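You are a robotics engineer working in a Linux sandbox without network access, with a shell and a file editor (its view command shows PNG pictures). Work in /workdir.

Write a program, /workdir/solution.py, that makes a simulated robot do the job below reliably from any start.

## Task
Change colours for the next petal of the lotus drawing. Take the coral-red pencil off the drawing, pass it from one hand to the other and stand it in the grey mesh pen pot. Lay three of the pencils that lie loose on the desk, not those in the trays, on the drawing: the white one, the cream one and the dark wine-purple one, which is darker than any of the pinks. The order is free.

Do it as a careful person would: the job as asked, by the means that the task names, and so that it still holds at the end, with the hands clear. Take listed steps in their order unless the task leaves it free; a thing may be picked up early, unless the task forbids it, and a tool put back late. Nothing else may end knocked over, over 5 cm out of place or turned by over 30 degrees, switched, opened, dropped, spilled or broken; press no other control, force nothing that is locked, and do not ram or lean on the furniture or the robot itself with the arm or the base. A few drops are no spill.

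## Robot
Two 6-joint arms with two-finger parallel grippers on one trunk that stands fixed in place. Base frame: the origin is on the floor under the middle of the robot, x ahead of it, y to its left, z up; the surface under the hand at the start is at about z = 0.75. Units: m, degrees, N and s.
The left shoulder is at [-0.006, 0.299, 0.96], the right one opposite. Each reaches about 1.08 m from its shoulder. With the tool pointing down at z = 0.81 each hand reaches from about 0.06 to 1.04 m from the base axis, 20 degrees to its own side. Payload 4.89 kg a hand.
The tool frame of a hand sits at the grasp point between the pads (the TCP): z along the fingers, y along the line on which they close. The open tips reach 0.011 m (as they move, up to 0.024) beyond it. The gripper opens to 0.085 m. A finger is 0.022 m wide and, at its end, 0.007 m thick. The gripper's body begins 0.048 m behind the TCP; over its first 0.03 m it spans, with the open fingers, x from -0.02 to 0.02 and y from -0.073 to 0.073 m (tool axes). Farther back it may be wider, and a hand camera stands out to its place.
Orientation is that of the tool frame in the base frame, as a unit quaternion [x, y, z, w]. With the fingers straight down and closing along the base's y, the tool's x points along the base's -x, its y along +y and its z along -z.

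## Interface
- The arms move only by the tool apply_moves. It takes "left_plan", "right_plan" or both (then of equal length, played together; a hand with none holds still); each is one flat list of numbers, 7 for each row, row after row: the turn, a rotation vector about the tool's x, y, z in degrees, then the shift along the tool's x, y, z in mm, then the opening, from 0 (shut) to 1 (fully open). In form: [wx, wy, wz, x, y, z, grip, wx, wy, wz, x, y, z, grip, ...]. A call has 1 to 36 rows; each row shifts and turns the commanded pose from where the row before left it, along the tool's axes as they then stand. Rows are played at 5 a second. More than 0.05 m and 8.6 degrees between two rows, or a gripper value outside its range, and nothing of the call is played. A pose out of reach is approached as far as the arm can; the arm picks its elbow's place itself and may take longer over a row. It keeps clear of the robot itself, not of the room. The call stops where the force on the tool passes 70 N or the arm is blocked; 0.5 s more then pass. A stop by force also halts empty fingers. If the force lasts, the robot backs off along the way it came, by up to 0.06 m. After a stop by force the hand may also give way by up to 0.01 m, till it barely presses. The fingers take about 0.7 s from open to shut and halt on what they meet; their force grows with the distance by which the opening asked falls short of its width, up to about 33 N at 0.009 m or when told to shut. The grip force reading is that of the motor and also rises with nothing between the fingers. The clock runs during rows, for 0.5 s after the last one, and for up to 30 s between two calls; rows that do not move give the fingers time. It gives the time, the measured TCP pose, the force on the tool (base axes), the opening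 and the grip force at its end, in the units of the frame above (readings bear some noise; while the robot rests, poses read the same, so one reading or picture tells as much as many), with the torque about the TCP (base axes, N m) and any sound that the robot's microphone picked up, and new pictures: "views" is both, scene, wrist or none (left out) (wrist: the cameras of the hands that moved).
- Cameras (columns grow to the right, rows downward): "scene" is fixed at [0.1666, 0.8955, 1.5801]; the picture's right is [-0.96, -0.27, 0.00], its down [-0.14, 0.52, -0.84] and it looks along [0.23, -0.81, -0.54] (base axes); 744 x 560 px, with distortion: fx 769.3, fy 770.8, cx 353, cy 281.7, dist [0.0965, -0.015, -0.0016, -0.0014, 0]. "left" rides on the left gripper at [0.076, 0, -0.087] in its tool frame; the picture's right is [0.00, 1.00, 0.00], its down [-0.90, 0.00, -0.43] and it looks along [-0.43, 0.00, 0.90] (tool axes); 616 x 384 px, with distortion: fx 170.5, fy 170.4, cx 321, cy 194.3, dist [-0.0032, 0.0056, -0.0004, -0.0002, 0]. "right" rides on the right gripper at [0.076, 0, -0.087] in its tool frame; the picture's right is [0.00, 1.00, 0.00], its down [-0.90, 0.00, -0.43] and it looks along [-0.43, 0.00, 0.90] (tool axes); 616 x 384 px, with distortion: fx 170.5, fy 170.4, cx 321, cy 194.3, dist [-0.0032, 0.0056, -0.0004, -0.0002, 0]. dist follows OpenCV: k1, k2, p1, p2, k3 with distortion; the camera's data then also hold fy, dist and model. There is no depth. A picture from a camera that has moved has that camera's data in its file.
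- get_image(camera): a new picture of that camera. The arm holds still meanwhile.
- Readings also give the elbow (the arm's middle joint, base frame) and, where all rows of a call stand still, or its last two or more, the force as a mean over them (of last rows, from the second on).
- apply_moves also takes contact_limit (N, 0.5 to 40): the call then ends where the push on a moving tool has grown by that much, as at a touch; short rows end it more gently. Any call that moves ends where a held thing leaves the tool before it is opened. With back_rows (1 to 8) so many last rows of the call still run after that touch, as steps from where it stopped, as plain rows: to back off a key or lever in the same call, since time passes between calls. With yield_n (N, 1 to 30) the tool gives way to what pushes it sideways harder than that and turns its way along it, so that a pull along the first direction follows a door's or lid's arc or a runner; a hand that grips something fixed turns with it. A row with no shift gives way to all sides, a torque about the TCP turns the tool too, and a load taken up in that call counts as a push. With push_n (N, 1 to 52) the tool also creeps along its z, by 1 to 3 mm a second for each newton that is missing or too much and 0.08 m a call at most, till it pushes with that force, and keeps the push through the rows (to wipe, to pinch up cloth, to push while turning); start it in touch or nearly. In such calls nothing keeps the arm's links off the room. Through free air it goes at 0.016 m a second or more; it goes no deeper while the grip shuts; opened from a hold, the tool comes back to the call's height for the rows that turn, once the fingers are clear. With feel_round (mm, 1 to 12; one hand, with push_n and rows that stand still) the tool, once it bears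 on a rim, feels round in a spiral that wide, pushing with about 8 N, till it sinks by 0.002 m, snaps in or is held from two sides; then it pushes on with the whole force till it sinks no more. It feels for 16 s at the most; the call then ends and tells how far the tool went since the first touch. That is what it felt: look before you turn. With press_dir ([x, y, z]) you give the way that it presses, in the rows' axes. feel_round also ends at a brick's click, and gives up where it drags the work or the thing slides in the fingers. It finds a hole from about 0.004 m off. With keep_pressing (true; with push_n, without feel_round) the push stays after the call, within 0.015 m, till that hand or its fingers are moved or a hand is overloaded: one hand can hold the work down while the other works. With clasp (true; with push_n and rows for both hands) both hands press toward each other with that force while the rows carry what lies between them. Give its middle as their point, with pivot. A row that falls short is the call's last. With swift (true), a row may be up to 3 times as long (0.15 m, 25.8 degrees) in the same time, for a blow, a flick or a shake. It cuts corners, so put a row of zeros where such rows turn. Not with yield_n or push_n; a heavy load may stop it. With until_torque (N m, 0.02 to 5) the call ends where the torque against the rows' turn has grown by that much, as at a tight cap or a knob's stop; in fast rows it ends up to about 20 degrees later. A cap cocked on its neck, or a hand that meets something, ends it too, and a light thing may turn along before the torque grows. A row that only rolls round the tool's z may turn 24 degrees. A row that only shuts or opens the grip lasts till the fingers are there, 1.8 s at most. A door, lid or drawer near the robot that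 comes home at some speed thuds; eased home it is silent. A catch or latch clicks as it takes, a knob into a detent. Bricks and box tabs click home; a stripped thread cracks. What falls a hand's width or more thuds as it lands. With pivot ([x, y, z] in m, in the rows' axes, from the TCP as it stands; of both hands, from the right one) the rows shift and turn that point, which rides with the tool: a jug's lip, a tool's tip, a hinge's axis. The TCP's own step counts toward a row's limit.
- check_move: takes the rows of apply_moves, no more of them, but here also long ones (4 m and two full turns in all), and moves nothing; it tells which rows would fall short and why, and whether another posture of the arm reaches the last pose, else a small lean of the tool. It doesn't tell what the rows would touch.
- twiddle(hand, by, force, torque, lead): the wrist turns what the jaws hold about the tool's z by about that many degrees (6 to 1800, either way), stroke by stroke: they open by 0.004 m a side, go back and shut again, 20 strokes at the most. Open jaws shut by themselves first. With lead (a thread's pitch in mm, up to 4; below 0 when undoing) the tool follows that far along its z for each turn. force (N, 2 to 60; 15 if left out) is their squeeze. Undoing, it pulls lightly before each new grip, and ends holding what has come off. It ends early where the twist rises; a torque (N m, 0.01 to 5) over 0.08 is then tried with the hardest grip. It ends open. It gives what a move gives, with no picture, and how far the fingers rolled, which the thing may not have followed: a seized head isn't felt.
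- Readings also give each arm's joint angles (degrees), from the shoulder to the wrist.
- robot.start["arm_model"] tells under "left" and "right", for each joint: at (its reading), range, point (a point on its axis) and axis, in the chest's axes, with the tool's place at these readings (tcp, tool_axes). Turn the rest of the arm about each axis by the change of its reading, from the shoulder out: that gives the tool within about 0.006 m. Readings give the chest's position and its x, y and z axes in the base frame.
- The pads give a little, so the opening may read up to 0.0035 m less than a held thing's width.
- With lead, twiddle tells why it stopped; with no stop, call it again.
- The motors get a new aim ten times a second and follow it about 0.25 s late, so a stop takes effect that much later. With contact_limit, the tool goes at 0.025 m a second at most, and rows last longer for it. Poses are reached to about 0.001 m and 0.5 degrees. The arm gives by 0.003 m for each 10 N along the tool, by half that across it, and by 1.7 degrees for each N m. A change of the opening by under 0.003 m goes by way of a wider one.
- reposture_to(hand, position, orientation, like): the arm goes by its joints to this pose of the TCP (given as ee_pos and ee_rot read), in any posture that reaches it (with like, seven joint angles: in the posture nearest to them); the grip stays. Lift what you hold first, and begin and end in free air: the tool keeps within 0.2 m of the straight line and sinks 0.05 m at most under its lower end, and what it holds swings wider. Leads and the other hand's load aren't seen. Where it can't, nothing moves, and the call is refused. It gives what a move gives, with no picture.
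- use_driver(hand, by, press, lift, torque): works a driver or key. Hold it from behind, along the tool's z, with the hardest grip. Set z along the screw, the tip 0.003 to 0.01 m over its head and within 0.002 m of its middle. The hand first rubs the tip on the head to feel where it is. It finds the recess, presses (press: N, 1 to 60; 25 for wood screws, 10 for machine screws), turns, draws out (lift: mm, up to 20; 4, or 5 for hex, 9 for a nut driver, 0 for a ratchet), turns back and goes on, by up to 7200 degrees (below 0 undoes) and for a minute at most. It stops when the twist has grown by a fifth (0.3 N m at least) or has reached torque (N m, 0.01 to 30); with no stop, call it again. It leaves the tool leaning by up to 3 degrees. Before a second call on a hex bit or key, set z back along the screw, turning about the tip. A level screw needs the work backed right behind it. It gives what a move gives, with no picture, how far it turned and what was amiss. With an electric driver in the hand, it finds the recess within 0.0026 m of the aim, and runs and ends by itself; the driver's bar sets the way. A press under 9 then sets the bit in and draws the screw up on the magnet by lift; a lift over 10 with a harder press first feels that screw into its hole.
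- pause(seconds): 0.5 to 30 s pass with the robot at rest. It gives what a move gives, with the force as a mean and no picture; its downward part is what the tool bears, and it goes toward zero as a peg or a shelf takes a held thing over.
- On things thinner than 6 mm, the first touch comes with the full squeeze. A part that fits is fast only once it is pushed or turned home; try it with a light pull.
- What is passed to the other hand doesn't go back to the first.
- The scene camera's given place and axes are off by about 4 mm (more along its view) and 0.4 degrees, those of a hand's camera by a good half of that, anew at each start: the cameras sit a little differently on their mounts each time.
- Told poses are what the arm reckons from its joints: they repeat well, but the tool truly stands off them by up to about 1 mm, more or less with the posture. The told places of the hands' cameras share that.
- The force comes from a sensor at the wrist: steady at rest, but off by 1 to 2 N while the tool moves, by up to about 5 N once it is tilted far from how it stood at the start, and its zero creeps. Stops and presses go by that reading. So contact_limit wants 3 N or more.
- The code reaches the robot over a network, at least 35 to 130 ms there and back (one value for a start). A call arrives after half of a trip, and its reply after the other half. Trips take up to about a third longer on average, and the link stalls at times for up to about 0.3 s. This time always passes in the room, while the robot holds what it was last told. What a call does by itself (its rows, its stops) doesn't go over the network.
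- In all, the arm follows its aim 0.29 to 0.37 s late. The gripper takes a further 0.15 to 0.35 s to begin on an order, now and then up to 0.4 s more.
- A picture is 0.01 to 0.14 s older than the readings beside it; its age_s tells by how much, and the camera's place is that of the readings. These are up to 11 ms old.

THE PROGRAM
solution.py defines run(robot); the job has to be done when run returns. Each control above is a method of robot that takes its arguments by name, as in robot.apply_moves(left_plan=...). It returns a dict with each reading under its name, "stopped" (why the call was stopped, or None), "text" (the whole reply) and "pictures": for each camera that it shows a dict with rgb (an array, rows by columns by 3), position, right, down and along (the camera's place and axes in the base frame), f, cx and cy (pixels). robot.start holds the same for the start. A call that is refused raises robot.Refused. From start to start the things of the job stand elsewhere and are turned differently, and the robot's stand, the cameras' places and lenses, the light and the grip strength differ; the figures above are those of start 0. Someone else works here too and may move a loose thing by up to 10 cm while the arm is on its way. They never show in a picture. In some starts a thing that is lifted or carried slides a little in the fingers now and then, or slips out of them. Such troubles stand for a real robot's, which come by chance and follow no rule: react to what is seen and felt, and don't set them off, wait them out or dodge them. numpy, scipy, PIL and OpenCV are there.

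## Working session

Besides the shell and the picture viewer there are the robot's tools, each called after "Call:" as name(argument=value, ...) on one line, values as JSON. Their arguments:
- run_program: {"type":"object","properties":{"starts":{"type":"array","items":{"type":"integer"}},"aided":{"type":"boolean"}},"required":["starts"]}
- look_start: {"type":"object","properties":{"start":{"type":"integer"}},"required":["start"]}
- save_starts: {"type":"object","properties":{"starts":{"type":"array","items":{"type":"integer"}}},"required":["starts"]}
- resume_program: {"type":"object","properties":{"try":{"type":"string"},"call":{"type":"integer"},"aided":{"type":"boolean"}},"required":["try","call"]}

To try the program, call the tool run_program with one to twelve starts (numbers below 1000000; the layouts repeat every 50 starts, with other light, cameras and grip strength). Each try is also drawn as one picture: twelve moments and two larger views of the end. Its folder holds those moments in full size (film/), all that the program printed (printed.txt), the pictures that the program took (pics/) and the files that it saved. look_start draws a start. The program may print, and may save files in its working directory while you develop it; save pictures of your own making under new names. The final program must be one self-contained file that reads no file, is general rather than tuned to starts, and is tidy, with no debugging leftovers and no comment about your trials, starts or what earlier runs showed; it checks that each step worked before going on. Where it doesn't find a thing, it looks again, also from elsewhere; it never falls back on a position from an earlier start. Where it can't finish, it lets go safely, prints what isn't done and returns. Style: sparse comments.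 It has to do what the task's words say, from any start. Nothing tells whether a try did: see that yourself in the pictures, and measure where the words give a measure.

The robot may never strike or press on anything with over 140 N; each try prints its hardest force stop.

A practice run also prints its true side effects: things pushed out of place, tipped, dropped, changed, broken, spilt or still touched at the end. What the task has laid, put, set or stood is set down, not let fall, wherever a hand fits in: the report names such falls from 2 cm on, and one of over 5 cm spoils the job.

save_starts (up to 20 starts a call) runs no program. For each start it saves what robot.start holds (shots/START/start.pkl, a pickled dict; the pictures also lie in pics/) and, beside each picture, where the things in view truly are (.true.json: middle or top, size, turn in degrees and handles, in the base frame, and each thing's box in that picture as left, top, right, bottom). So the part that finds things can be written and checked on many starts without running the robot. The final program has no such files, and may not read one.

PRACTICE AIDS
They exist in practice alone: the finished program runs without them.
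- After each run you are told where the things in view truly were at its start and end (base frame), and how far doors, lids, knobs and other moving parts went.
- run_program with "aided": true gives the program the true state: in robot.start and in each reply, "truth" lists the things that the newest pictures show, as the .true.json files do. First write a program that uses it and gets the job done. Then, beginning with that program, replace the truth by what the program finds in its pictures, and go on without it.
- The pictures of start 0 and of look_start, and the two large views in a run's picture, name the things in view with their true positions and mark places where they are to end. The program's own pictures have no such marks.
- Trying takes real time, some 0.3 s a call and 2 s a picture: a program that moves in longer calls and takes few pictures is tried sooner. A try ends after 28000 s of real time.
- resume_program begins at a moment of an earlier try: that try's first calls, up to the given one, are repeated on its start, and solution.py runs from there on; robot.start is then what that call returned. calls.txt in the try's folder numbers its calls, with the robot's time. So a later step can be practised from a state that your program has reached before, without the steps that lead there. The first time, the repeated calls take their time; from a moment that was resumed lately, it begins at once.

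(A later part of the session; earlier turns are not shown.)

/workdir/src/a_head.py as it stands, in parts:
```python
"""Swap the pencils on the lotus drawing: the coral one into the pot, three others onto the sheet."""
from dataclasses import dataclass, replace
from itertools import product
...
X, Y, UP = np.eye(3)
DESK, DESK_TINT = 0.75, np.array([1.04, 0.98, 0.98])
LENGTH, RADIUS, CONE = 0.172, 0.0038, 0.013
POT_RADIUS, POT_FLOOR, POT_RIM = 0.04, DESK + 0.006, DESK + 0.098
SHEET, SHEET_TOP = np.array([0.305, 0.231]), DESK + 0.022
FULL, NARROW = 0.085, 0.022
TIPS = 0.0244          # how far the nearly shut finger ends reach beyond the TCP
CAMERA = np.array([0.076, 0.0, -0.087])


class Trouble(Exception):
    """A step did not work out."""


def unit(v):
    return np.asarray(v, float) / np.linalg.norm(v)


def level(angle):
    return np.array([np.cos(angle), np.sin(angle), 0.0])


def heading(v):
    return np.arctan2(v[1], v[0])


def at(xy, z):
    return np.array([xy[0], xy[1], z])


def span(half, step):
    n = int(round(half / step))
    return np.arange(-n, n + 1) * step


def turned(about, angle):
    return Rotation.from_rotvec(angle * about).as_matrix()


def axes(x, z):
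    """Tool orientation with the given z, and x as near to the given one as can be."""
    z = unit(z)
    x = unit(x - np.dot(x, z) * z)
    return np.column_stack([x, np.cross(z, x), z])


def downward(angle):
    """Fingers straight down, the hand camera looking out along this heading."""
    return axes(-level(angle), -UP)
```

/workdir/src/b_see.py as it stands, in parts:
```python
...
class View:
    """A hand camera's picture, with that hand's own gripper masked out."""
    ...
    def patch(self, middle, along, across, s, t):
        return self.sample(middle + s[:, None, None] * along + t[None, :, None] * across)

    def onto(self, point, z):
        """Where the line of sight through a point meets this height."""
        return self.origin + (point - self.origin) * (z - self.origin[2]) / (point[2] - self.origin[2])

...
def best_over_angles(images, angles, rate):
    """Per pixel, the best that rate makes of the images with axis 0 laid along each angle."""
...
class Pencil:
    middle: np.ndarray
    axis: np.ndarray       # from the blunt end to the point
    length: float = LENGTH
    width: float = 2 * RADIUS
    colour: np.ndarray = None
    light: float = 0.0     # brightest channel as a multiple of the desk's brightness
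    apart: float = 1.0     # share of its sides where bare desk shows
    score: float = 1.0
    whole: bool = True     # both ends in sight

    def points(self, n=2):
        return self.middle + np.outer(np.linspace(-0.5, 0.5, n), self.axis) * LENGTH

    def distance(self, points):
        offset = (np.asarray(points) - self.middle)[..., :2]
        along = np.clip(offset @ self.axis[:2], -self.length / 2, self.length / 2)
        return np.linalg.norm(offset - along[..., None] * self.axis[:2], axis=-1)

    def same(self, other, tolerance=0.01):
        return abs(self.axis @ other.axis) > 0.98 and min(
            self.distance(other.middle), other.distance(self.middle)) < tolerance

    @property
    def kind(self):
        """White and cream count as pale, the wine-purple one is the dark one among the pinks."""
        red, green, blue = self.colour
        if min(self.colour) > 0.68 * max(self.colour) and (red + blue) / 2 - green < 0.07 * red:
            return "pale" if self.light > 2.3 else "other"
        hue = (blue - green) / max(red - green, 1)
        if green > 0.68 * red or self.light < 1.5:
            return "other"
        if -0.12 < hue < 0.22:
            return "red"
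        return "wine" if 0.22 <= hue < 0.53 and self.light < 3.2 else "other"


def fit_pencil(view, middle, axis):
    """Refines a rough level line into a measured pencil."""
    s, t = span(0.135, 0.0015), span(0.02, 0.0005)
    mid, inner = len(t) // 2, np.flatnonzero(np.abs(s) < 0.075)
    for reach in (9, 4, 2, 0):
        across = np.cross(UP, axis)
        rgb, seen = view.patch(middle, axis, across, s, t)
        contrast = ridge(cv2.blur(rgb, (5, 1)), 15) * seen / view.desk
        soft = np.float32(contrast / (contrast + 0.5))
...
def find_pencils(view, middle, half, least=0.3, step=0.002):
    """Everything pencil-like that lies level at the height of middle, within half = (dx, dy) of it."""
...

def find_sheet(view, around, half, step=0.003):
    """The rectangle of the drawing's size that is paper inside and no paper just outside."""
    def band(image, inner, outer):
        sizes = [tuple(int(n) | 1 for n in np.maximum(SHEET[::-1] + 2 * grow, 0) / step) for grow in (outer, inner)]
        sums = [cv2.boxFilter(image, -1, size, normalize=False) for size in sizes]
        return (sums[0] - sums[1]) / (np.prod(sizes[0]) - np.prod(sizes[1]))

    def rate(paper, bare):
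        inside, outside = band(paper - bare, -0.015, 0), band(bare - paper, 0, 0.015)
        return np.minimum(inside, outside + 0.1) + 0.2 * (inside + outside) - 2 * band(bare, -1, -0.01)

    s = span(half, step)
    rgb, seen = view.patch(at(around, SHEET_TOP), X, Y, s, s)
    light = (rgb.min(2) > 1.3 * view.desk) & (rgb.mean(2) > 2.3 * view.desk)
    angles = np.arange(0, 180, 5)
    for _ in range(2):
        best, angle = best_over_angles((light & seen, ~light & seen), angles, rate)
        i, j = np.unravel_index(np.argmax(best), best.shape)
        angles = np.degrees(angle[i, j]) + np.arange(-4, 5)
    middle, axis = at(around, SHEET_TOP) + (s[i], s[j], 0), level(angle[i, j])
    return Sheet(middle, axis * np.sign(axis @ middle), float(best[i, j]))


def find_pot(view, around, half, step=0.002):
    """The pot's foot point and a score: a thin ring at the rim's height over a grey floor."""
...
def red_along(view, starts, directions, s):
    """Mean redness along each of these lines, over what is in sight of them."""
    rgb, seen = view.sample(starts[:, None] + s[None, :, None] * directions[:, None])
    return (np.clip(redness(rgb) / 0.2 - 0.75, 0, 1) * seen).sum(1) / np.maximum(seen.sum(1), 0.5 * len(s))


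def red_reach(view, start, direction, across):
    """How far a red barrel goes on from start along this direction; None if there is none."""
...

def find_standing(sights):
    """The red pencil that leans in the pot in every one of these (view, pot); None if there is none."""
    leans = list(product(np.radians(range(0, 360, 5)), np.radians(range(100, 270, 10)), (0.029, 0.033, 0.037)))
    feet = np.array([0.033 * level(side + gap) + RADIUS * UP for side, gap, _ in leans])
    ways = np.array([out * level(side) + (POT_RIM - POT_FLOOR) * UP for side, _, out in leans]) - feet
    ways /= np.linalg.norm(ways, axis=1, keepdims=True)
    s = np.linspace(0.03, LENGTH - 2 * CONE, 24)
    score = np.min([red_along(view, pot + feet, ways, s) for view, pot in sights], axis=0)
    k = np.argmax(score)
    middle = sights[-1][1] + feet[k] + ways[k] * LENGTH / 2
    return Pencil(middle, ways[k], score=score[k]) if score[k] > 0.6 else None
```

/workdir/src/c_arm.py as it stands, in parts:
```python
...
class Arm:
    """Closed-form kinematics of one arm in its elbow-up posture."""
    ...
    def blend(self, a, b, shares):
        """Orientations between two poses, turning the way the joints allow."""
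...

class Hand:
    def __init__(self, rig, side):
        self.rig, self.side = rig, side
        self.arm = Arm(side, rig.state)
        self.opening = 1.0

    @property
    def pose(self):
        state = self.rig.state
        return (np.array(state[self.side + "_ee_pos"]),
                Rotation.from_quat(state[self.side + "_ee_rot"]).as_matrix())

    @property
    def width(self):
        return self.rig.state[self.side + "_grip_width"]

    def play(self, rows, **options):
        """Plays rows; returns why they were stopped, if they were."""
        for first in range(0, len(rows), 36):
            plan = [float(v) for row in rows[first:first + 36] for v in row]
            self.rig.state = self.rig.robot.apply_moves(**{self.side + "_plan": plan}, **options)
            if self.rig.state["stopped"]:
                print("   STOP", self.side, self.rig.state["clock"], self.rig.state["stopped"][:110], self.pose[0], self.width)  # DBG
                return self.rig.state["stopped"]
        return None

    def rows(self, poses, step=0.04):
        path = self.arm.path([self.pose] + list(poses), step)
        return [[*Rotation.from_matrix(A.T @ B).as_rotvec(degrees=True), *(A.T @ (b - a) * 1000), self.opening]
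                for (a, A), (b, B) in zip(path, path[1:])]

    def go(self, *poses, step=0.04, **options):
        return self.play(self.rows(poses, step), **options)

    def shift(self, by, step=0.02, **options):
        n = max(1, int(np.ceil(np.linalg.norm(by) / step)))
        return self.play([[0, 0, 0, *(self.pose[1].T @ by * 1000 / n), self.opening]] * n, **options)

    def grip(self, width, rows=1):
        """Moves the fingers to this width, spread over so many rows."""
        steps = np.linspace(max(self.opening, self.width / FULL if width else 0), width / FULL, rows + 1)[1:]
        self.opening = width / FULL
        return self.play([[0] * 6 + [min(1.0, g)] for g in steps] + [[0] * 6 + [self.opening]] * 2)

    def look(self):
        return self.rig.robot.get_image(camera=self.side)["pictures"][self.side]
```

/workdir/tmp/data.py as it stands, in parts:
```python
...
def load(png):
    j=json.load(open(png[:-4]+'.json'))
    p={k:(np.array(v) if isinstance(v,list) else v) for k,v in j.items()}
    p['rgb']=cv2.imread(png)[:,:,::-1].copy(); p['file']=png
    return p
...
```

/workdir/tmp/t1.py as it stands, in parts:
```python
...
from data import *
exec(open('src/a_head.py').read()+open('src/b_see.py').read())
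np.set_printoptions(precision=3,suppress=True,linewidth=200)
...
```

```bash
cd /workdir && python3 - <<'EOF'
s=open('src/c_arm.py').read()
s=s[:s.index('class Hand:')]+'''class Hand:
    """One arm's moves. Each raises Trouble if it is stopped unasked or a held pencil is gone."""

    def __init__(self, job, side):
        self.job, self.side = job, side
        self.arm = Arm(side, job.state)
        self.opening = FULL
        self.held = None       # blunt end and point of the held pencil, in the tool frame
        self.rest = (np.array([0.42, -0.55, 1.1]) * self.arm.mirror, downward(0))

    @property
    def pose(self):
        state = self.job.state
        return (np.array(state[self.side + "_ee_pos"]),
                Rotation.from_quat(state[self.side + "_ee_rot"]).as_matrix())

    @property
    def width(self):
        return self.job.state[self.side + "_grip_width"]

    @property
    def holding(self):
        return self.held is not None

    def spheres(self, p, R, load=True):
        """Centres and radii of balls that cover the gripper, its camera and its load."""
        half = self.opening / 2
        balls = [(0, 0, -0.09, 0.042), (0, 0, -0.14, 0.045), (0, 0, -0.19, 0.05), (0, 0, -0.25, 0.06),
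                 (0.08, 0, -0.1, 0.03), (0.05, 0, -0.125, 0.03), (-0.045, 0, -0.1, 0.028)]
        for side in (1, -1):
            balls += [(0, side * (half + 0.004), TIPS - 0.012, 0.012), (0, side * (half + 0.01), -0.015, 0.018),
                      (0, side * (0.7 * half + 0.026), -0.05, 0.022), (0, side * 0.048, -0.085, 0.026)]
        if load and self.holding:
            balls += [(*point, RADIUS) for point in np.linspace(*self.held, 12)]
        balls = np.array(balls)
        return p + balls[:, :3] @ R.T, balls[:, 3]

    def lowest(self, p, R):
        centres, radii = self.spheres(p, R)
        return (centres[:, 2] - radii).min()

    def play(self, rows, **options):
        """Plays rows; tells whether they ended at a touch that was asked for."""
        for first in range(0, len(rows), 36):
            plan = [float(v) for row in rows[first:first + 36] for v in row]
            self.job.note(self.job.robot.apply_moves(**{self.side + "_plan": plan}, **options))
            if self.job.state["stopped"]:
                if "contact_limit" in options:
                    return True
                raise Trouble(f"the {self.side} arm was stopped")
        return False

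    def go(self, *poses, step=0.04):
        path = self.arm.path([self.pose, *poses], step)
        self.play([[*Rotation.from_matrix(A.T @ B).as_rotvec(degrees=True), *(A.T @ (b - a) * 1000),
                    self.opening / FULL] for (a, A), (b, B) in zip(path, path[1:])])
        if np.linalg.norm(self.pose[0] - poses[-1][0]) > 0.01:
            raise Trouble(f"the {self.side} arm fell short")

    def shift(self, by, step=0.02, **options):
        n = max(1, int(np.ceil(np.linalg.norm(by) / step)))
        return self.play([[0, 0, 0, *(self.pose[1].T @ by * 1000 / n), self.opening / FULL]] * n, **options)

    def feel(self, by, step=0.002, limit=3):
        return self.shift(by, step, contact_limit=limit)

    def grip(self, width, rows=1):
        """Moves the fingers to this width, spread over so many rows."""
        steps = np.linspace(min(self.width, FULL), width, rows + 1)[1:]
        self.opening = width
        self.play([[0] * 6 + [max(0.0, w / FULL)] for w in (*steps, width, width)])

    def pinch(self):
        """Shuts the fingers; tells whether just one pencil is between them."""
        self.grip(0)
        return 0.005 < self.width < 0.0105

    def release(self, width=NARROW, rows=1):
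        self.held = None
        self.grip(width, rows)

    def look(self):
        return View(self.job.robot.get_image(camera=self.side)["pictures"][self.side], self.pose, self.width)

    def measure_held(self):
        """Corrects where the held red pencil is by the end that the own camera sees; gives that view."""
        view, (p, R) = self.look(), self.pose
        axis = unit(self.held[1] - self.held[0])
        crosswise = abs(axis[0]) > 0.8
        start, way = (PINCH + 0.015 * X, X) if crosswise else ((TIPS + 0.01) * UP, UP)
        reach = red_reach(view, p + R @ start, R @ way, R @ Y)
        if reach is None:
            return view
        end = start + reach * way
        if crosswise:
            self.held = self.held + (end[0] + CONE * (axis[0] > 0) - self.held[:, 0].max()) * X
        else:
            # Held by its point, it can swing; its length then tells where on the line of sight the end is.
            sight = CAMERA + np.outer(np.arange(0.12, 0.3, 0.0005), unit(end - CAMERA))
            butt = sight[np.argmin(np.abs(np.linalg.norm(sight, axis=1) - np.linalg.norm(self.held[0])))]
            self.held = np.array([butt, butt - LENGTH * unit(butt)])
        return view

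'''
open('src/c_arm.py','w').write(s)
s=open('src/a_head.py').read()
s=s.replace('''CAMERA = np.array([0.076, 0.0, -0.087])
''','''CAMERA = np.array([0.076, 0.0, -0.087])
PINCH = np.array([0.0, 0.0, 0.022])        # where a pencil picked off the desk sits in the tool frame
CARRY = SHEET_TOP + 0.018                  # loads travel this low, so that a slip is a short fall
MEETING = np.array([0.5, -0.15, 0.86])
''')
open('src/a_head.py','w').write(s)
s=open('src/b_see.py').read()
s=s.replace('''def find_sheet(view, around, half, step=0.003):
    """The rectangle of the drawing's size that is paper inside and no paper just outside."""
''','''def find_sheet(view, around, within, angles=range(0, 180, 5), step=0.003):
    """The rectangle of the drawing's size that is paper inside and no paper just outside."""
''')
s=s.replace('''    s = span(half, step)
    rgb, seen = view.patch(at(around, SHEET_TOP), X, Y, s, s)
''','''    s = span(within + 0.21, step)
    rgb, seen = view.patch(at(around, SHEET_TOP), X, Y, s, s)
''')
s=s.replace('''    angles = np.arange(0, 180, 5)
    for _ in range(2):
        best, angle = best_over_angles((light & seen, ~light & seen), angles, rate)
        i, j = np.unravel_index(np.argmax(best), best.shape)
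''','''    for _ in range(2):
        best, angle = best_over_angles((light & seen, ~light & seen), angles, rate)
        best *= np.hypot(s[:, None], s) <= within
        i, j = np.unravel_index(np.argmax(best), best.shape)
''')
s=s.replace("axis * np.sign(axis @ middle)","axis if axis @ middle > 0 else -axis")
a=s.index('    @property\n    def kind'); b=s.index('def fit_pencil')
s=s[:a]+'''    @property
    def hue(self):
        """0 for pure red, 1 for magenta, below 0 toward yellow."""
        red, green, blue = self.colour
        return (blue - green) / max(red - green, 1)

    @property
    def kind(self):
        """White and cream count as pale; wine has a pink's hue but is much darker."""
        red, green, blue = self.colour
        if min(self.colour) > 0.68 * max(self.colour) and (red + blue) / 2 - green < 0.07 * red:
            return "pale" if self.light > 2.3 else "other"
        if green > 0.68 * red or self.light < 1.5:
            return "other"
        if -0.12 < self.hue < 0.22:
            return "red"
        return "wine" if 0.22 <= self.hue < 0.53 and self.light < 3.2 else "other"


'''+s[b:]
open('src/b_see.py','w').write(s)
EOF
cat > src/d_job.py <<'EOF'

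# ---------------------------------------------------------------- the job

class Job:
    def __init__(self, robot):
        self.robot, self.state = robot, robot.start
        self.left, self.right = self.hands = Hand(self, "left"), Hand(self, "right")
        self.sheet = self.pot = None
        self.standing = None       # the coral pencil in the pot, relative to the pot
        self.loose, self.laid = [], []
        self.missed = []           # places where a grasp failed
        self.lost_at = None
        self.passed = False
        self.surveys = 0

    def note(self, state):
        self.state = state
        if state["stopped"]: log("stop", state["clock"], state["stopped"][:130], self.left.width, self.right.width)  # DBG
        for hand in self.hands:
            if hand.holding and hand.width < 0.002:
                p, R = hand.pose
                hand.held, self.lost_at = None, at(p + R @ hand.held.mean(0), DESK)
                raise Trouble(f"the pencil slipped out of the {hand.side} hand")

    # ---- getting about

    def room(self, hand, p, R, load=True):
        """The gap between a hand at this pose and the pot with what stands in it."""
        if self.pot is None:
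            return 1.0
        centres, radii = hand.spheres(p, R, load)
        offset = centres - self.pot
        gap = np.hypot(np.maximum(np.hypot(*offset.T[:2]) - POT_RADIUS, 0), np.maximum(centres[:, 2] - POT_RIM, 0))
        if self.standing:
            gap = np.minimum(gap, np.linalg.norm(offset[:, None] - self.standing.points(15), axis=2).min(1) - 0.01)
        return (gap - radii).min()

    def travel(self, hand, goal, floor=CARRY, step=0.04):
        """Moves by the lowest way that keeps above floor, off the pot and within the arm's range."""
        start = hand.pose
        need = min(0.015, self.room(hand, *start) - 0.002, self.room(hand, *goal) - 0.002)
        ways = []
        for rise, aside in product((0, 0.04, 0.08, 0.13), (0, 0.06, 0.12)):
            ends = [(p + UP * max(0, floor + rise - hand.lowest(p, R)), R) for p, R in (start, goal)]
            if aside:
                middle = (ends[0][0] + ends[1][0]) / 2
                away = unit(at(middle - (hand.arm.base if self.pot is None else self.pot), 0))
                ends.insert(1, (middle + aside * away, next(hand.arm.blend(*ends, [0.5]))))
            way = [start, *ends, goal]
            way = [b for a, b in zip(way, way[1:]) if np.linalg.norm(a[0] - b[0]) + np.abs(a[1] - b[1]).max() > 0.003]
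            path = hand.arm.path([start, *way], 0.02)
            bottom = min(floor, hand.lowest(*start), hand.lowest(*goal)) - 0.004
            fault = max(max(need - self.room(hand, *pose), bottom - hand.lowest(*pose),
                            -0.01 * hand.arm.slack(*pose)) for pose in path)
            ways.append((fault, way))
            if fault <= 0:
                break
        fault, way = min(ways, key=lambda w: w[0])
        if len(ways) > 1: log("detour", hand.side, len(ways), fault, start[0], goal[0])  # DBG
        if way:
            hand.go(*way, step=step)

    def park(self, hand):
        if not hand.holding and np.linalg.norm(hand.pose[0] - hand.rest[0]) > 0.02:
            self.travel(hand, hand.rest, POT_RIM + 0.02)

    def make_way(self, hand):
        self.park(self.left if hand is self.right else self.right)

    def look_at(self, hand, point, height, way=None, tilt=0):
        """A view of this point from about so high above it, slanting as much as the arm's reach asks."""
        self.make_way(hand)
        if not hand.holding:
            hand.opening = FULL
        way = heading(point - hand.arm.base) if way is None else way
        for rise, lean in product((0, 0.04, 0.08), np.radians([tilt, 12, 24, 36, 48, -15, -30])):
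            R = axes(-level(way), np.sin(lean) * level(way) - np.cos(lean) * UP)
            p = point + (height + rise) * (UP - np.tan(lean + 0.09) * level(way)) - R @ CAMERA
            if hand.arm.slack(p, R) > 10 and self.room(hand, p, R) > 0.02:
                break
        else:
            raise Trouble("no place to look from")
        self.travel(hand, (p, R), min(hand.lowest(p, R), POT_RIM + 0.02))
        view = hand.look()
        self.sight_pot(view)
        return view

    # ---- finding things

    def sight_pot(self, view):
        pot, score = find_pot(view, view.origin, 0.4)
        log("pot", pot, round(score, 2))  # DBG
        if score > 0.45:
            self.pot = pot
        return score > 0.45

    def locate_pot(self):
        """Looks until the pot has been seen from close by; gives that view."""
        places = [at(xy, DESK) for xy in product((0.42, 0.56), (0.28, 0.05, 0.48))]
        for place in ([] if self.pot is None else [self.pot]) + places:
            view = self.look_at(self.left, place, 0.32, tilt=12)
            if self.sight_pot(view) and np.linalg.norm(self.pot - place) > 0.08:
                view = self.look_at(self.left, self.pot, 0.32, tilt=12)
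            if self.sight_pot(view):
                return view
        raise Trouble("the pen pot is not to be found")

    def locate_sheet(self):
        """Looks until the whole drawing has been seen; gives that view."""
        places = [at(xy, SHEET_TOP) for xy in product((0.88, 0.65), (-0.12, -0.4, 0.12))]
        for place in ([self.sheet.middle] if self.sheet else []) + places:
            for _ in range(2):
                view = self.look_at(self.right, place, 0.33)
                sheet = find_sheet(view, place, 0.25)
                log("sheet", sheet)  # DBG
                if sheet.score > 0.6 and np.linalg.norm(sheet.middle - place) < 0.06:
                    self.sheet = sheet
                    return view
                if sheet.score < 0.35:
                    break
                place = sheet.middle
        raise Trouble("the drawing is not to be found")

    def pencils(self, view, around, half):
        """The pencils in a view, each at the height of what it lies on."""
        found = []
        for pencil in find_pencils(view, at(around, DESK + RADIUS), half):
            raised = view.onto(pencil.middle, SHEET_TOP + RADIUS)
            if self.sheet and self.sheet.margin(raised) > 0:
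                pencil = fit_pencil(view, raised, pencil.axis)
            if pencil and pencil.score > 0.55 and pencil.light > 1.3:
                found.append(pencil)
        return found

    def fits(self, pencil, kind):
        """Whether this may be the wanted pencil, as far as it is in sight."""
        on_sheet = pencil.middle[2] > SHEET_TOP
        return (pencil.kind == kind and pencil.width < 0.0105 and (on_sheet or pencil.apart > 0.55)
                and (0.152 if pencil.whole else 0.06) < pencil.length < 0.195
                and (kind != "red" or on_sheet or pencil.hue < 0.115)
                and not any(pencil.same(other, 0.015) for other in self.laid))

    def remember(self, pencils):
        for pencil in pencils:
            twins = [other for other in self.loose if other.same(pencil)]
            if pencil.whole or not any(other.whole for other in twins):
                self.loose = [other for other in self.loose if not other.same(pencil)] + [pencil]

    def survey(self):
        """Maps the desk, from other places each time."""
        self.loose = []
        y = (-0.13, -0.35, 0.05)[self.surveys % 3]
        self.surveys += 1
        self.remember(self.pencils(self.locate_sheet(), self.sheet.middle, (0.25, 0.3)))
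        stops = [(self.right, (x, y)) for x in (0.72, 0.57, 0.42)]
        if self.surveys > 1:
            stops += [(self.left, (x, y + 0.4)) for x in (0.42, 0.56)]
        for hand, xy in stops:
            self.remember(self.pencils(self.look_at(hand, at(xy, DESK), 0.33, way=0), xy, (0.18, 0.46)))
        for p in self.loose: log("  map", show(p)) if p.kind != "other" and p.apart > 0.4 or p.middle[2] > SHEET_TOP and p.score > 0.75 else 0  # DBG

    def examine(self, hand, kind, place, height):
        """The wanted pencil near this place, seen whole and from close by, and its neighbours."""
        for _ in range(3):
            seen = self.pencils(self.look_at(hand, place, height), place, (0.24, 0.24))
            matches = [pencil for pencil in seen if self.fits(pencil, kind)]
            for p in seen: log("  near", show(p), any(p is m for m in matches)) if p.kind != "other" and p.apart > 0.4 or p.middle[2] > SHEET_TOP and p.score > 0.75 else 0  # DBG
            if not matches:
                return None
            pencil = min(matches, key=lambda p: self.rank(p, kind, place))
            if pencil.whole and np.linalg.norm((pencil.middle - place)[:2]) < 0.05 and height < 0.25:
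                return pencil, [other for other in seen if not other.same(pencil, 0.005)]
            place, height = pencil.middle, 0.22
        return None

    @staticmethod
    def rank(pencil, kind, place):
        if kind == "wine":
            return pencil.light
        return pencil.distance(place) + 0.05 * (not pencil.whole) - (kind == "red" and pencil.middle[2] > SHEET_TOP)

    def seek(self, hand, kind):
        """Looks where the pencil was lost or last seen, and then all over the desk."""
        if self.lost_at is not None:
            place, self.lost_at = self.lost_at, None
            if found := self.examine(hand, kind, place, 0.3):
                return found
        for again in range(4):
            if again:
                self.survey()
            matches = [pencil for pencil in self.loose if self.fits(pencil, kind)]
            for rough in sorted(matches, key=lambda p: self.rank(p, kind, hand.pose[0]))[:3]:
                self.loose = [other for other in self.loose if other is not rough]
                if found := (self.examine(hand, kind, rough.middle, 0.22)
                             or self.examine(hand, kind, rough.middle, 0.34)):
                    return found
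        raise Missing(f"no {kind} pencil is to be found")

    # ---- picking up and laying down

    def plan_grasp(self, hand, pencil, neighbours, stations):
        """The pose at the desk and the opening that keep the fingers off other things; None if out of reach."""
        best = None
        for (order, station), flip, opening in product(enumerate(stations), (1, -1), (NARROW, 0.017)):
            hand.opening = opening
            p = pencil.middle + station * pencil.axis + (TIPS - RADIUS) * UP
            R = downward(heading(-flip * pencil.axis))
            slack = min(hand.arm.slack(p + rise * UP, R) for rise in (0, 0.05))
            room = min(self.room(hand, p + rise * UP, R) for rise in (0, 0.025, 0.05))
            if slack < 3 or room < 0:
                continue
            prints = p + np.array(list(product((-0.011, 0, 0.011), np.linspace(-1, 1, 7) * (opening / 2 + 0.007)))) @ R.T[:2]
            gaps = [other.distance(prints).min() - RADIUS for other in neighbours]
            if pencil.middle[2] < SHEET_TOP:
                gaps.append(-self.sheet.margin(prints).max())
            cost = (0.1 * order + 0.7 * (opening < NARROW) + 400 * max(0, 0.004 - min(gaps, default=1))
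                    + 80 * max(0, 0.025 - room) + 0.05 * max(0, 25 - slack)
                    + 0.08 * Rotation.from_matrix(R.T @ hand.pose[1]).magnitude()
                    + sum(np.linalg.norm(p - place) < 0.008 for place in self.missed))
            if best is None or cost < best[0]:
                best = cost, p, R, opening
        return best and best[1:]

    def pick(self, hand, pencil, neighbours, stations):
        plan = self.plan_grasp(hand, pencil, neighbours, stations)
        if plan is None:
            raise OutOfReach(f"the {hand.side} hand cannot get at the pencil")
        p, R, hand.opening = plan
        self.lost_at = at(pencil.middle, DESK)
        self.travel(hand, (p + 0.04 * UP, R))
        seen = fit_pencil(hand.look(), pencil.middle, pencil.axis)
        log("aim", seen and show(seen), plan[0], plan[2])  # DBG
        if not (seen and seen.score > 0.55 and seen.same(pencil) and seen.length > 0.08 and seen.distance(p) < 0.01
                and (not seen.whole or np.linalg.norm(seen.middle - pencil.middle) < 0.025)):
            raise Trouble("the pencil has been moved")
        across = np.cross(UP, seen.axis)
        p = p + across * ((seen.middle - p) @ across)
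        R = axes(seen.axis * np.sign(seen.axis @ R[:, 0]), -UP)
        hand.go((p + 0.017 * UP, R))
        for limit in (3, 5):
            hand.feel(at((0, 0), DESK + TIPS - 0.006 - hand.pose[0][2]), limit=limit)
            if hand.pose[0][2] < p[2] + 0.0035:
                break
            hand.shift(0.003 * UP)
        else:
            self.missed.append(p)
            raise Trouble("something lies under the fingers")
        log("touch", hand.pose[0] - p)  # DBG
        hand.shift(0.0012 * UP)
        if not hand.pinch():
            self.missed.append(p)
            raise Trouble("the fingers did not close on one pencil")
        hand.held = PINCH + np.outer((pencil.points() - p) @ R[:, 0], X)
        self.loose = [other for other in self.loose if not other.same(pencil, 0.02)]
        hand.shift(UP * max(0.01, CARRY - hand.lowest(*hand.pose)), step=0.015)
        self.lost_at = None

    def plan_place(self, hand):
        """The pose that lays the held pencil well inside the drawing and apart from the others."""
        along, across = self.sheet.axis, np.cross(UP, self.sheet.axis)
        options = []
        for s, t, way in product(span(0.11, 0.01), span(0.09, 0.01), (along, across, -across)):
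            pencil = Pencil(self.sheet.middle + s * along + t * across + RADIUS * UP, way)
            margin = self.sheet.margin(pencil.points()).min()
            if margin < 0.018 or any(other.distance(pencil.points(9)).min() < 0.036 for other in self.laid):
                continue
            R = downward(heading(way))
            p = at(pencil.middle - R @ hand.held.mean(0), SHEET_TOP + TIPS)
            slack = min(hand.arm.slack(p + rise * UP, R) for rise in (0, 0.06))
            if slack > 3:
                cost = (abs(t) + 0.3 * abs(s + 0.03) + 0.1 * (way is not along) + 2 * max(0, 0.03 - margin)
                        + 0.004 * max(0, 20 - slack) + 0.1 * sum(np.linalg.norm(p - m) < 0.03 for m in self.missed))
                options.append((cost, p, R, pencil))
        if not options:
            raise Trouble("no free place on the drawing is within reach")
        return min(options, key=lambda option: option[0])[1:]

    def set_down(self, hand, height):
        """Lowers the held pencil until it lies at this height, lets go and lifts the hand."""
        for limit in (3, 8):
            hand.feel(at((0, 0), height + TIPS - 0.008 - hand.pose[0][2]), limit=limit)
            above = hand.pose[0][2] - TIPS - height
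            log("down", above, hand.width)  # DBG
            if above < 0.005:
                break
        if not -0.006 < above < 0.011:
            self.missed.append(at(hand.pose[0], height + TIPS))
            raise Trouble("the pencil did not come down where it should")
        hand.release()
        hand.shift(0.06 * UP)

    def lies_on_sheet(self, pencil):
        """Whether a look from just above shows this pencil on the drawing."""
        hand = self.right
        hand.opening = NARROW
        for back in (0, 0.03):
            p = pencil.middle - back * pencil.axis + (TIPS + 0.057) * UP
            self.travel(hand, (p, downward(heading(pencil.axis))))
            seen = fit_pencil(hand.look(), pencil.middle, pencil.axis)
            log("laid", seen and show(seen))  # DBG
            if seen and seen.score > 0.5 and seen.length > 0.1 and self.sheet.margin(seen.middle) > 0.02:
                return True
        return False

    def lay(self, kind):
        hand = self.right
        if not hand.holding:
            self.pick(hand, *self.seek(hand, kind), MIDDLE_FIRST)
        p, R, pencil = self.plan_place(hand)
        self.travel(hand, (at(p, CARRY + TIPS + 0.002), R), step=0.03)
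        still = find_sheet(hand.look(), self.sheet.middle, 0.015, [np.degrees(heading(self.sheet.axis))])
        log("over", p, still)  # DBG
        if still.score < 0.35:
            self.follow_sheet()
            p, R, pencil = self.plan_place(hand)
            self.travel(hand, (at(p, CARRY + TIPS + 0.002), R), step=0.03)
        self.set_down(hand, SHEET_TOP)
        if not self.lies_on_sheet(pencil):
            self.lost_at = at(pencil.middle, DESK)
            raise Trouble("the pencil does not show on the drawing")
        self.laid.append(replace(pencil, task=kind))

    def follow_sheet(self):
        """Finds the drawing anew, and takes the pencils on it to have gone along."""
        old = self.sheet
        self.locate_sheet()
        turn = turned(UP, np.arcsin(np.cross(old.axis, self.sheet.axis)[2]))
        for pencil in self.laid:
            pencil.middle, pencil.axis = self.sheet.middle + turn @ (pencil.middle - old.middle), turn @ pencil.axis

    # ---- the coral pencil

    def hand_over(self):
        """The right hand offers the pencil point up, and the left takes it by that end."""
        giver, taker = self.right, self.left
        way = unit(Y + UP)
        R = axes(way * np.sign(giver.held[1, 0]), Y - UP)
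        self.travel(giver, (MEETING - R @ PINCH, R), step=0.03)
        taker.opening = 0.045
        self.travel(taker, (MEETING + 0.17 * way, axes(-X, -way)), POT_RIM + 0.02)
        giver.measure_held()
        p, R = giver.pose
        s = np.concatenate([np.linspace(-0.07, -0.045, 6), np.linspace(0.015, 0.055, 12)])
        lines = np.array(list(product(span(0.008, 0.001), np.radians(span(40, 1)))))
        score = red_along(taker.look(), p + R @ PINCH + np.outer(lines[:, 0], R[:, 2]),
                          np.array([turned(X, angle) @ way for angle in lines[:, 1]]), s)
        offset, swing = lines[score > score.max() - 0.03].mean(0) if score.max() > 0.4 else (0, 0)
        reach = max(abs(giver.held[1, 0]) - 0.016, 0.042)
        log("offer", giver.held[:, 0], score.max(), offset, np.degrees(swing))  # DBG
        grasp = p + R @ PINCH + offset * R[:, 2] + reach * turned(X, swing) @ way
        way = turned(X, np.clip(swing, -0.17, 0.17)) @ way
        taker.go((grasp + 0.055 * way, axes(-X, -way)))
        taker.feel(grasp - taker.pose[0], step=0.005, limit=4)
        short = (taker.pose[0] - grasp) @ way
        if short > 0.012 or not taker.pinch():
            raise Trouble("the left hand did not get hold of the pencil")
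        point = short + reach - abs(giver.held[1, 0])
        taker.held = np.outer([point + LENGTH, point], UP)
        giver.held, self.passed = None, True
        giver.grip(0.03)
        giver.shift(-0.06 * R[:, 2])
        self.park(giver)

    def plan_stand(self, hand):
        """The pose that has the pencil's blunt end on the pot's floor, leaning much as it will rest."""
        axis = unit(hand.held[1] - hand.held[0])
        now = hand.pose[1]
        options = []
        for side, spin in product(np.radians(range(0, 360, 30)), np.radians(range(0, 360, 30))):
            up = np.cos(LEAN) * UP + np.sin(LEAN) * level(side)
            R = turned(up, spin) @ axes(level(side), up) @ axes(Y, axis).T
            p = self.pot - 0.018 * level(side) - R @ hand.held[0]
            slack = min(hand.arm.slack(p + out * up, R) for out in (0, 0.12))
            room = self.room(hand, p, R, load=False)
            if slack > 3 and room > 0.003:
                cost = (Rotation.from_matrix(now.T @ R).magnitude() + 0.05 * max(0, 25 - slack)
                        + 100 * max(0, 0.015 - room) + max(0, -R[0, 2]))
                options.append((cost, p, R, up))
        if not options:
            raise Trouble("the pot is out of reach")
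        return min(options, key=lambda option: option[0])[1:]

    def stand(self):
        hand = self.left
        if self.pot is None:
            self.locate_pot()
        for _ in range(4):
            p, R, up = self.plan_stand(hand)
            self.travel(hand, (p + 0.12 * up, R), POT_RIM + 0.015, step=0.03)
            if not self.sight_pot(hand.measure_held()):
                self.locate_pot()
                continue
            p, R, up = self.plan_stand(hand)
            log("entry", hand.held, p + 0.12 * up - hand.pose[0], up)  # DBG
            if np.linalg.norm(p + 0.12 * up - hand.pose[0]) < 0.025:
                break
        else:
            raise Trouble("the pot does not keep still")
        hand.go((p + 0.12 * up, R), step=0.015)
        if not hand.feel(-0.095 * up, step=0.005):
            hand.feel(-0.055 * up, step=0.003)
        log("stood", (hand.pose[0] - p) @ up)  # DBG
        if (hand.pose[0] - p) @ up > 0.022:
            hand.go((p + 0.12 * up, R), step=0.015)
            raise Trouble("the pencil did not reach the pot's floor")
        hand.release(0.07, rows=8)
        hand.shift(-0.06 * R[:, 2])
        self.lost_at = at(self.pot, DESK)

    def in_pot(self):
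        """Whether views from two sides show the coral pencil standing in the pot."""
        self.standing = self.standing or Pencil(0.08 * UP, UP)
        for turn in (0.7, -0.7):
            sights = [(self.locate_pot(), self.pot)]
            way = heading(self.pot - self.left.arm.base) + turn
            sights.append((self.look_at(self.left, self.pot, 0.32, way, tilt=12), self.pot))
            if found := find_standing(sights):
                self.standing = replace(found, middle=found.middle - self.pot)
                log("standing", found.middle, found.axis, found.score)  # DBG
                self.lost_at = None
                return True
        self.standing = None
        return False

    def pot_coral(self):
        if not (self.left.holding or self.right.holding):
            if self.passed and self.in_pot():
                return
            # Once passed, the pencil stays with the left hand.
            hand, stations = (self.left, POINT_FIRST) if self.passed else (self.right, MIDDLE_FIRST)
            self.pick(hand, *self.seek(hand, "red"), stations)
        if self.right.holding:
            self.hand_over()
        self.stand()
        if not self.in_pot():
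            raise Trouble("the pencil does not show in the pot")

    # ---- keeping at it

    def back_off(self):
        """After trouble: empty hands open and draw back, a loaded one rises."""
        for hand in sorted(self.hands, key=lambda h: h.holding):
            if hand.holding:
                hand.shift(UP * max(0.005, CARRY - hand.lowest(*hand.pose)))
            elif hand.lowest(*hand.pose) < 1.0:
                hand.grip(max(hand.opening, NARROW))
                hand.shift(-0.06 * hand.pose[1][:, 2])

    def free_spot(self, hand):
        """A place on the bare desk in front of the robot, as far from other things as can be."""
        def gap(spot):
            gaps = [other.distance(spot) for other in self.loose] + [-self.sheet.margin(spot)]
            return min(gaps + ([] if self.pot is None else [np.linalg.norm(spot - self.pot) - 0.08]))
        return max((at(xy, DESK) for xy in product((0.45, 0.5, 0.55), span(0.2, 0.04))), key=gap)

    def put_aside(self, hand):
        """Sets a held pencil down on a free spot."""
        spot = self.free_spot(hand)
        if abs(hand.held[1, 0] - hand.held[0, 0]) > 0.8 * LENGTH:
            R = downward(0)
        else:
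            R = axes(-X, -1.7 * Y - UP)
        p = spot - R @ hand.held.mean(0)
        self.travel(hand, (p + UP * (CARRY - hand.lowest(p, R)), R), step=0.03)
        hand.feel(at((0, 0), DESK - 0.02 - CARRY))
        hand.release()
        hand.shift(-0.06 * R[:, 2])
        self.lost_at = spot

    def attempt(self, step, *arguments, tries=7):
        """Runs a step until it works; tells whether it did."""
        for _ in range(tries):
            try:
                step(*arguments)
                return True
            except Missing as why:
                print(f"Giving up: {why}.")
                break
            except (Trouble, self.robot.Refused) as why:
                print(f"Trying again: {why}.")
                log("TROUBLE", self.state["clock"], why)  # DBG
                with suppress(Trouble, self.robot.Refused):
                    self.back_off()
        for hand in self.hands:
            if hand.holding:
                with suppress(Trouble, self.robot.Refused):
                    self.put_aside(hand)
        self.lost_at = None
        return False

    def recheck(self):
        """Forgets those pencils that are no longer on the drawing."""
        self.follow_sheet()
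        self.laid = [pencil for pencil in self.laid if self.lies_on_sheet(pencil)]

    def unlaid(self):
        wanted = ["pale", "pale", "wine"]
        for pencil in self.laid:
            wanted.remove(pencil.task)
        return wanted

    def run(self):
        self.attempt(self.locate_pot, tries=2)
        if self.attempt(self.survey, tries=2):
            self.attempt(self.pot_coral)
            for _ in range(2):
                for kind in self.unlaid():
                    self.attempt(self.lay, kind)
                self.attempt(self.recheck, tries=2)
                if not self.unlaid():
                    break
        for hand in self.hands:
            self.attempt(self.park, hand, tries=2)
        if not (self.passed and self.standing):
            print("Not done: the coral pencil is not standing in the pot.")
        for kind in self.unlaid():
            print(f"Not done: {NAMES[kind]} is not on the drawing.")


def run(robot):
    Job(robot).run()
EOF
python3 - <<'EOF'
s=open('/workdir/src/a_head.py').read()
s=s.replace('from dataclasses','from contextlib import suppress\nfrom dataclasses')
s=s.replace('''MEETING = np.array([0.5, -0.15, 0.86])
''','''MEETING = np.array([0.5, -0.15, 0.86])
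LEAN = np.radians(22)
MIDDLE_FIRST = (0, 0.01, -0.01, 0.02, -0.02, 0.03, -0.03, 0.04, -0.04, 0.05, -0.05)
POINT_FIRST = (0.055, 0.05, 0.06, 0.045, 0.04)
NAMES = {"pale": "the white or the cream pencil", "wine": "the wine-purple pencil"}
''')
s=s.replace('''    """A step did not work out."""
''','''    """A step did not work out."""


class OutOfReach(Trouble):
    """This hand cannot get at the pencil."""


class Missing(Trouble):
    """A thing was looked for everywhere in vain."""
''')
open('/workdir/src/a_head.py','w').write(s)
s=open('/workdir/src/b_see.py').read()
s=s.replace('''    whole: bool = True     # both ends in sight
''','''    whole: bool = True     # both ends in sight
    task: str = ""         # the kind that it was laid as
''')
open('/workdir/src/b_see.py','w').write(s)
EOF
cat > src/y_dbg.py <<'EOF'


np.set_printoptions(precision=4, suppress=True, linewidth=200)
def log(*a):
    with open("log.txt", "a") as f: print(*a, file=f)
def show(p):
    return "%s %s %.0f° L%.0f w%.1f c%s h%.2f l%.2f a%.2f s%.2f %s" % (p.kind, p.middle.round(3), np.degrees(heading(p.axis)), p.length*1000, p.width*1000, p.colour.astype(int), p.hue, p.light, p.apart, p.score, "W" if p.whole else "part")
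_look = Hand.look
def look(self):
    self.job.npic = getattr(self.job, "npic", 0) + 1
    log("PIC", self.job.npic, self.side, self.job.state["clock"], self.width, self.pose[0])
    return _look(self)
Hand.look = look
EOF
cat > build.sh <<'EOF'
#!/bin/bash
cd /workdir
if [ "$1" = final ]; then cat src/a_head.py src/b_see.py src/c_arm.py src/d_job.py | grep -v '# DBG' > solution.py
else cat src/a_head.py src/b_see.py src/c_arm.py src/d_job.py src/y_dbg.py $2 > solution.py; fi
python3 -m py_compile solution.py && rm -rf __pycache__; python3 -m pyflakes solution.py 2>/dev/null; wc -l solution.py
EOF
chmod +x build.sh; ./build.sh dev
```

```text
1062 solution.py
```

Call:
run_program(starts=[2])

```text
start 2: the program ran to its end; ended at 165 s after 100 calls; force stops 0; side effects: none; picture: runs/007_start2/film.png
truly, at the start (base frame, m): neon coral pencil middle [0.829, -0.215, 0.776], turned -104.0 degrees; pen pot middle [0.385, 0.294, 0.799], turned 101.0 degrees; white pencil middle [0.47, -0.33, 0.754], turned 71.0 degrees; lotus drawing middle [0.846, -0.122, 0.772], its own corners [[0.676, -0.034, 0.772], [0.716, -0.262, 0.772], [1.016, -0.21, 0.772], [0.976, 0.018, 0.772]], 100% lying open; cream pencil middle [0.347, 0.034, 0.754], turned 95.0 degrees; mulberry pencil middle [0.336, -0.163, 0.754], turned -113.0 degrees; pumpkin pencil middle [0.667, 0.14, 0.757], turned -104.0 degrees; blush pencil middle [0.675, 0.139, 0.757], turned -104.0 degrees; peach pencil middle [0.683, 0.136, 0.757], turned -104.0 degrees; salmon pencil middle [0.691, 0.134, 0.757], turned -104.0 degrees; jasmine yellow pencil middle [0.738, 0.122, 0.757], turned -104.0 degrees; amber pencil middle [0.656, 0.04, 0.754], turned -12.0 degrees; marigold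 pencil middle [0.754, 0.12, 0.757], turned -104.0 degrees; tray of warm colour pencils middle [0.758, 0.119, 0.755], turned -104.0 degrees; apricot pencil middle [0.761, 0.117, 0.757], turned -104.0 degrees; burnt umber pencil middle [0.652, 0.024, 0.754], turned -12.0 degrees
truly, at the end (base frame, m): neon coral pencil middle [0.384, 0.308, 0.826], turned -83.0 degrees; pen pot middle [0.386, 0.292, 0.799], turned 101.0 degrees; white pencil middle [0.813, -0.125, 0.776], turned 10.0 degrees; lotus drawing middle [0.846, -0.123, 0.772], its own corners [[0.676, -0.035, 0.772], [0.716, -0.263, 0.772], [1.016, -0.21, 0.772], [0.976, 0.017, 0.772]], 100% lying open; cream pencil middle [0.82, -0.165, 0.776], turned 10.0 degrees; mulberry pencil middle [0.811, -0.088, 0.776], turned -170.0 degrees; tangerine pencil middle [0.576, -0.446, 0.754], turned -88.0 degrees; magenta pencil middle [0.602, -0.438, 0.754], turned -91.0 degrees; binder clip's jaw middle [0.651, 0.591, 0.766], turned to -0.0 degrees (shut 0.0, open 40.0); eraser middle [0.65, -0.6, 0.756], turned -65.0 degrees; binder clip middle [0.647, 0.588, 0.757], turned -60.0 degrees; rose pink pencil middle [0.628, -0.43, 0.754], turned -87.0 degrees; blending stump middle [0.589, -0.76, 0.755], turned -82.0 degrees; binder clip middle [0.691, 0.636, 0.757], turned 10.0 degrees
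truly, parts that move: binder clip's jaw turns from 0 (shut) to 40 (open) degrees: -0 at the start, -0 to -0 on the way, -0 at the end; binder clip's jaw turns from 0 (shut) to 40 (open) degrees: -0 at the start, -0 to -0 on the way, -0 at the end; sketchbook cover turns from 0 (shut) to 185 (open) degrees: -0 at the start, -0 to -0 on the way, -0 at the end; binder clip's jaw turns from 0 (shut) to 40 (open) degrees: -0 at the start, -0 to -0 on the way, -0 at the end
```

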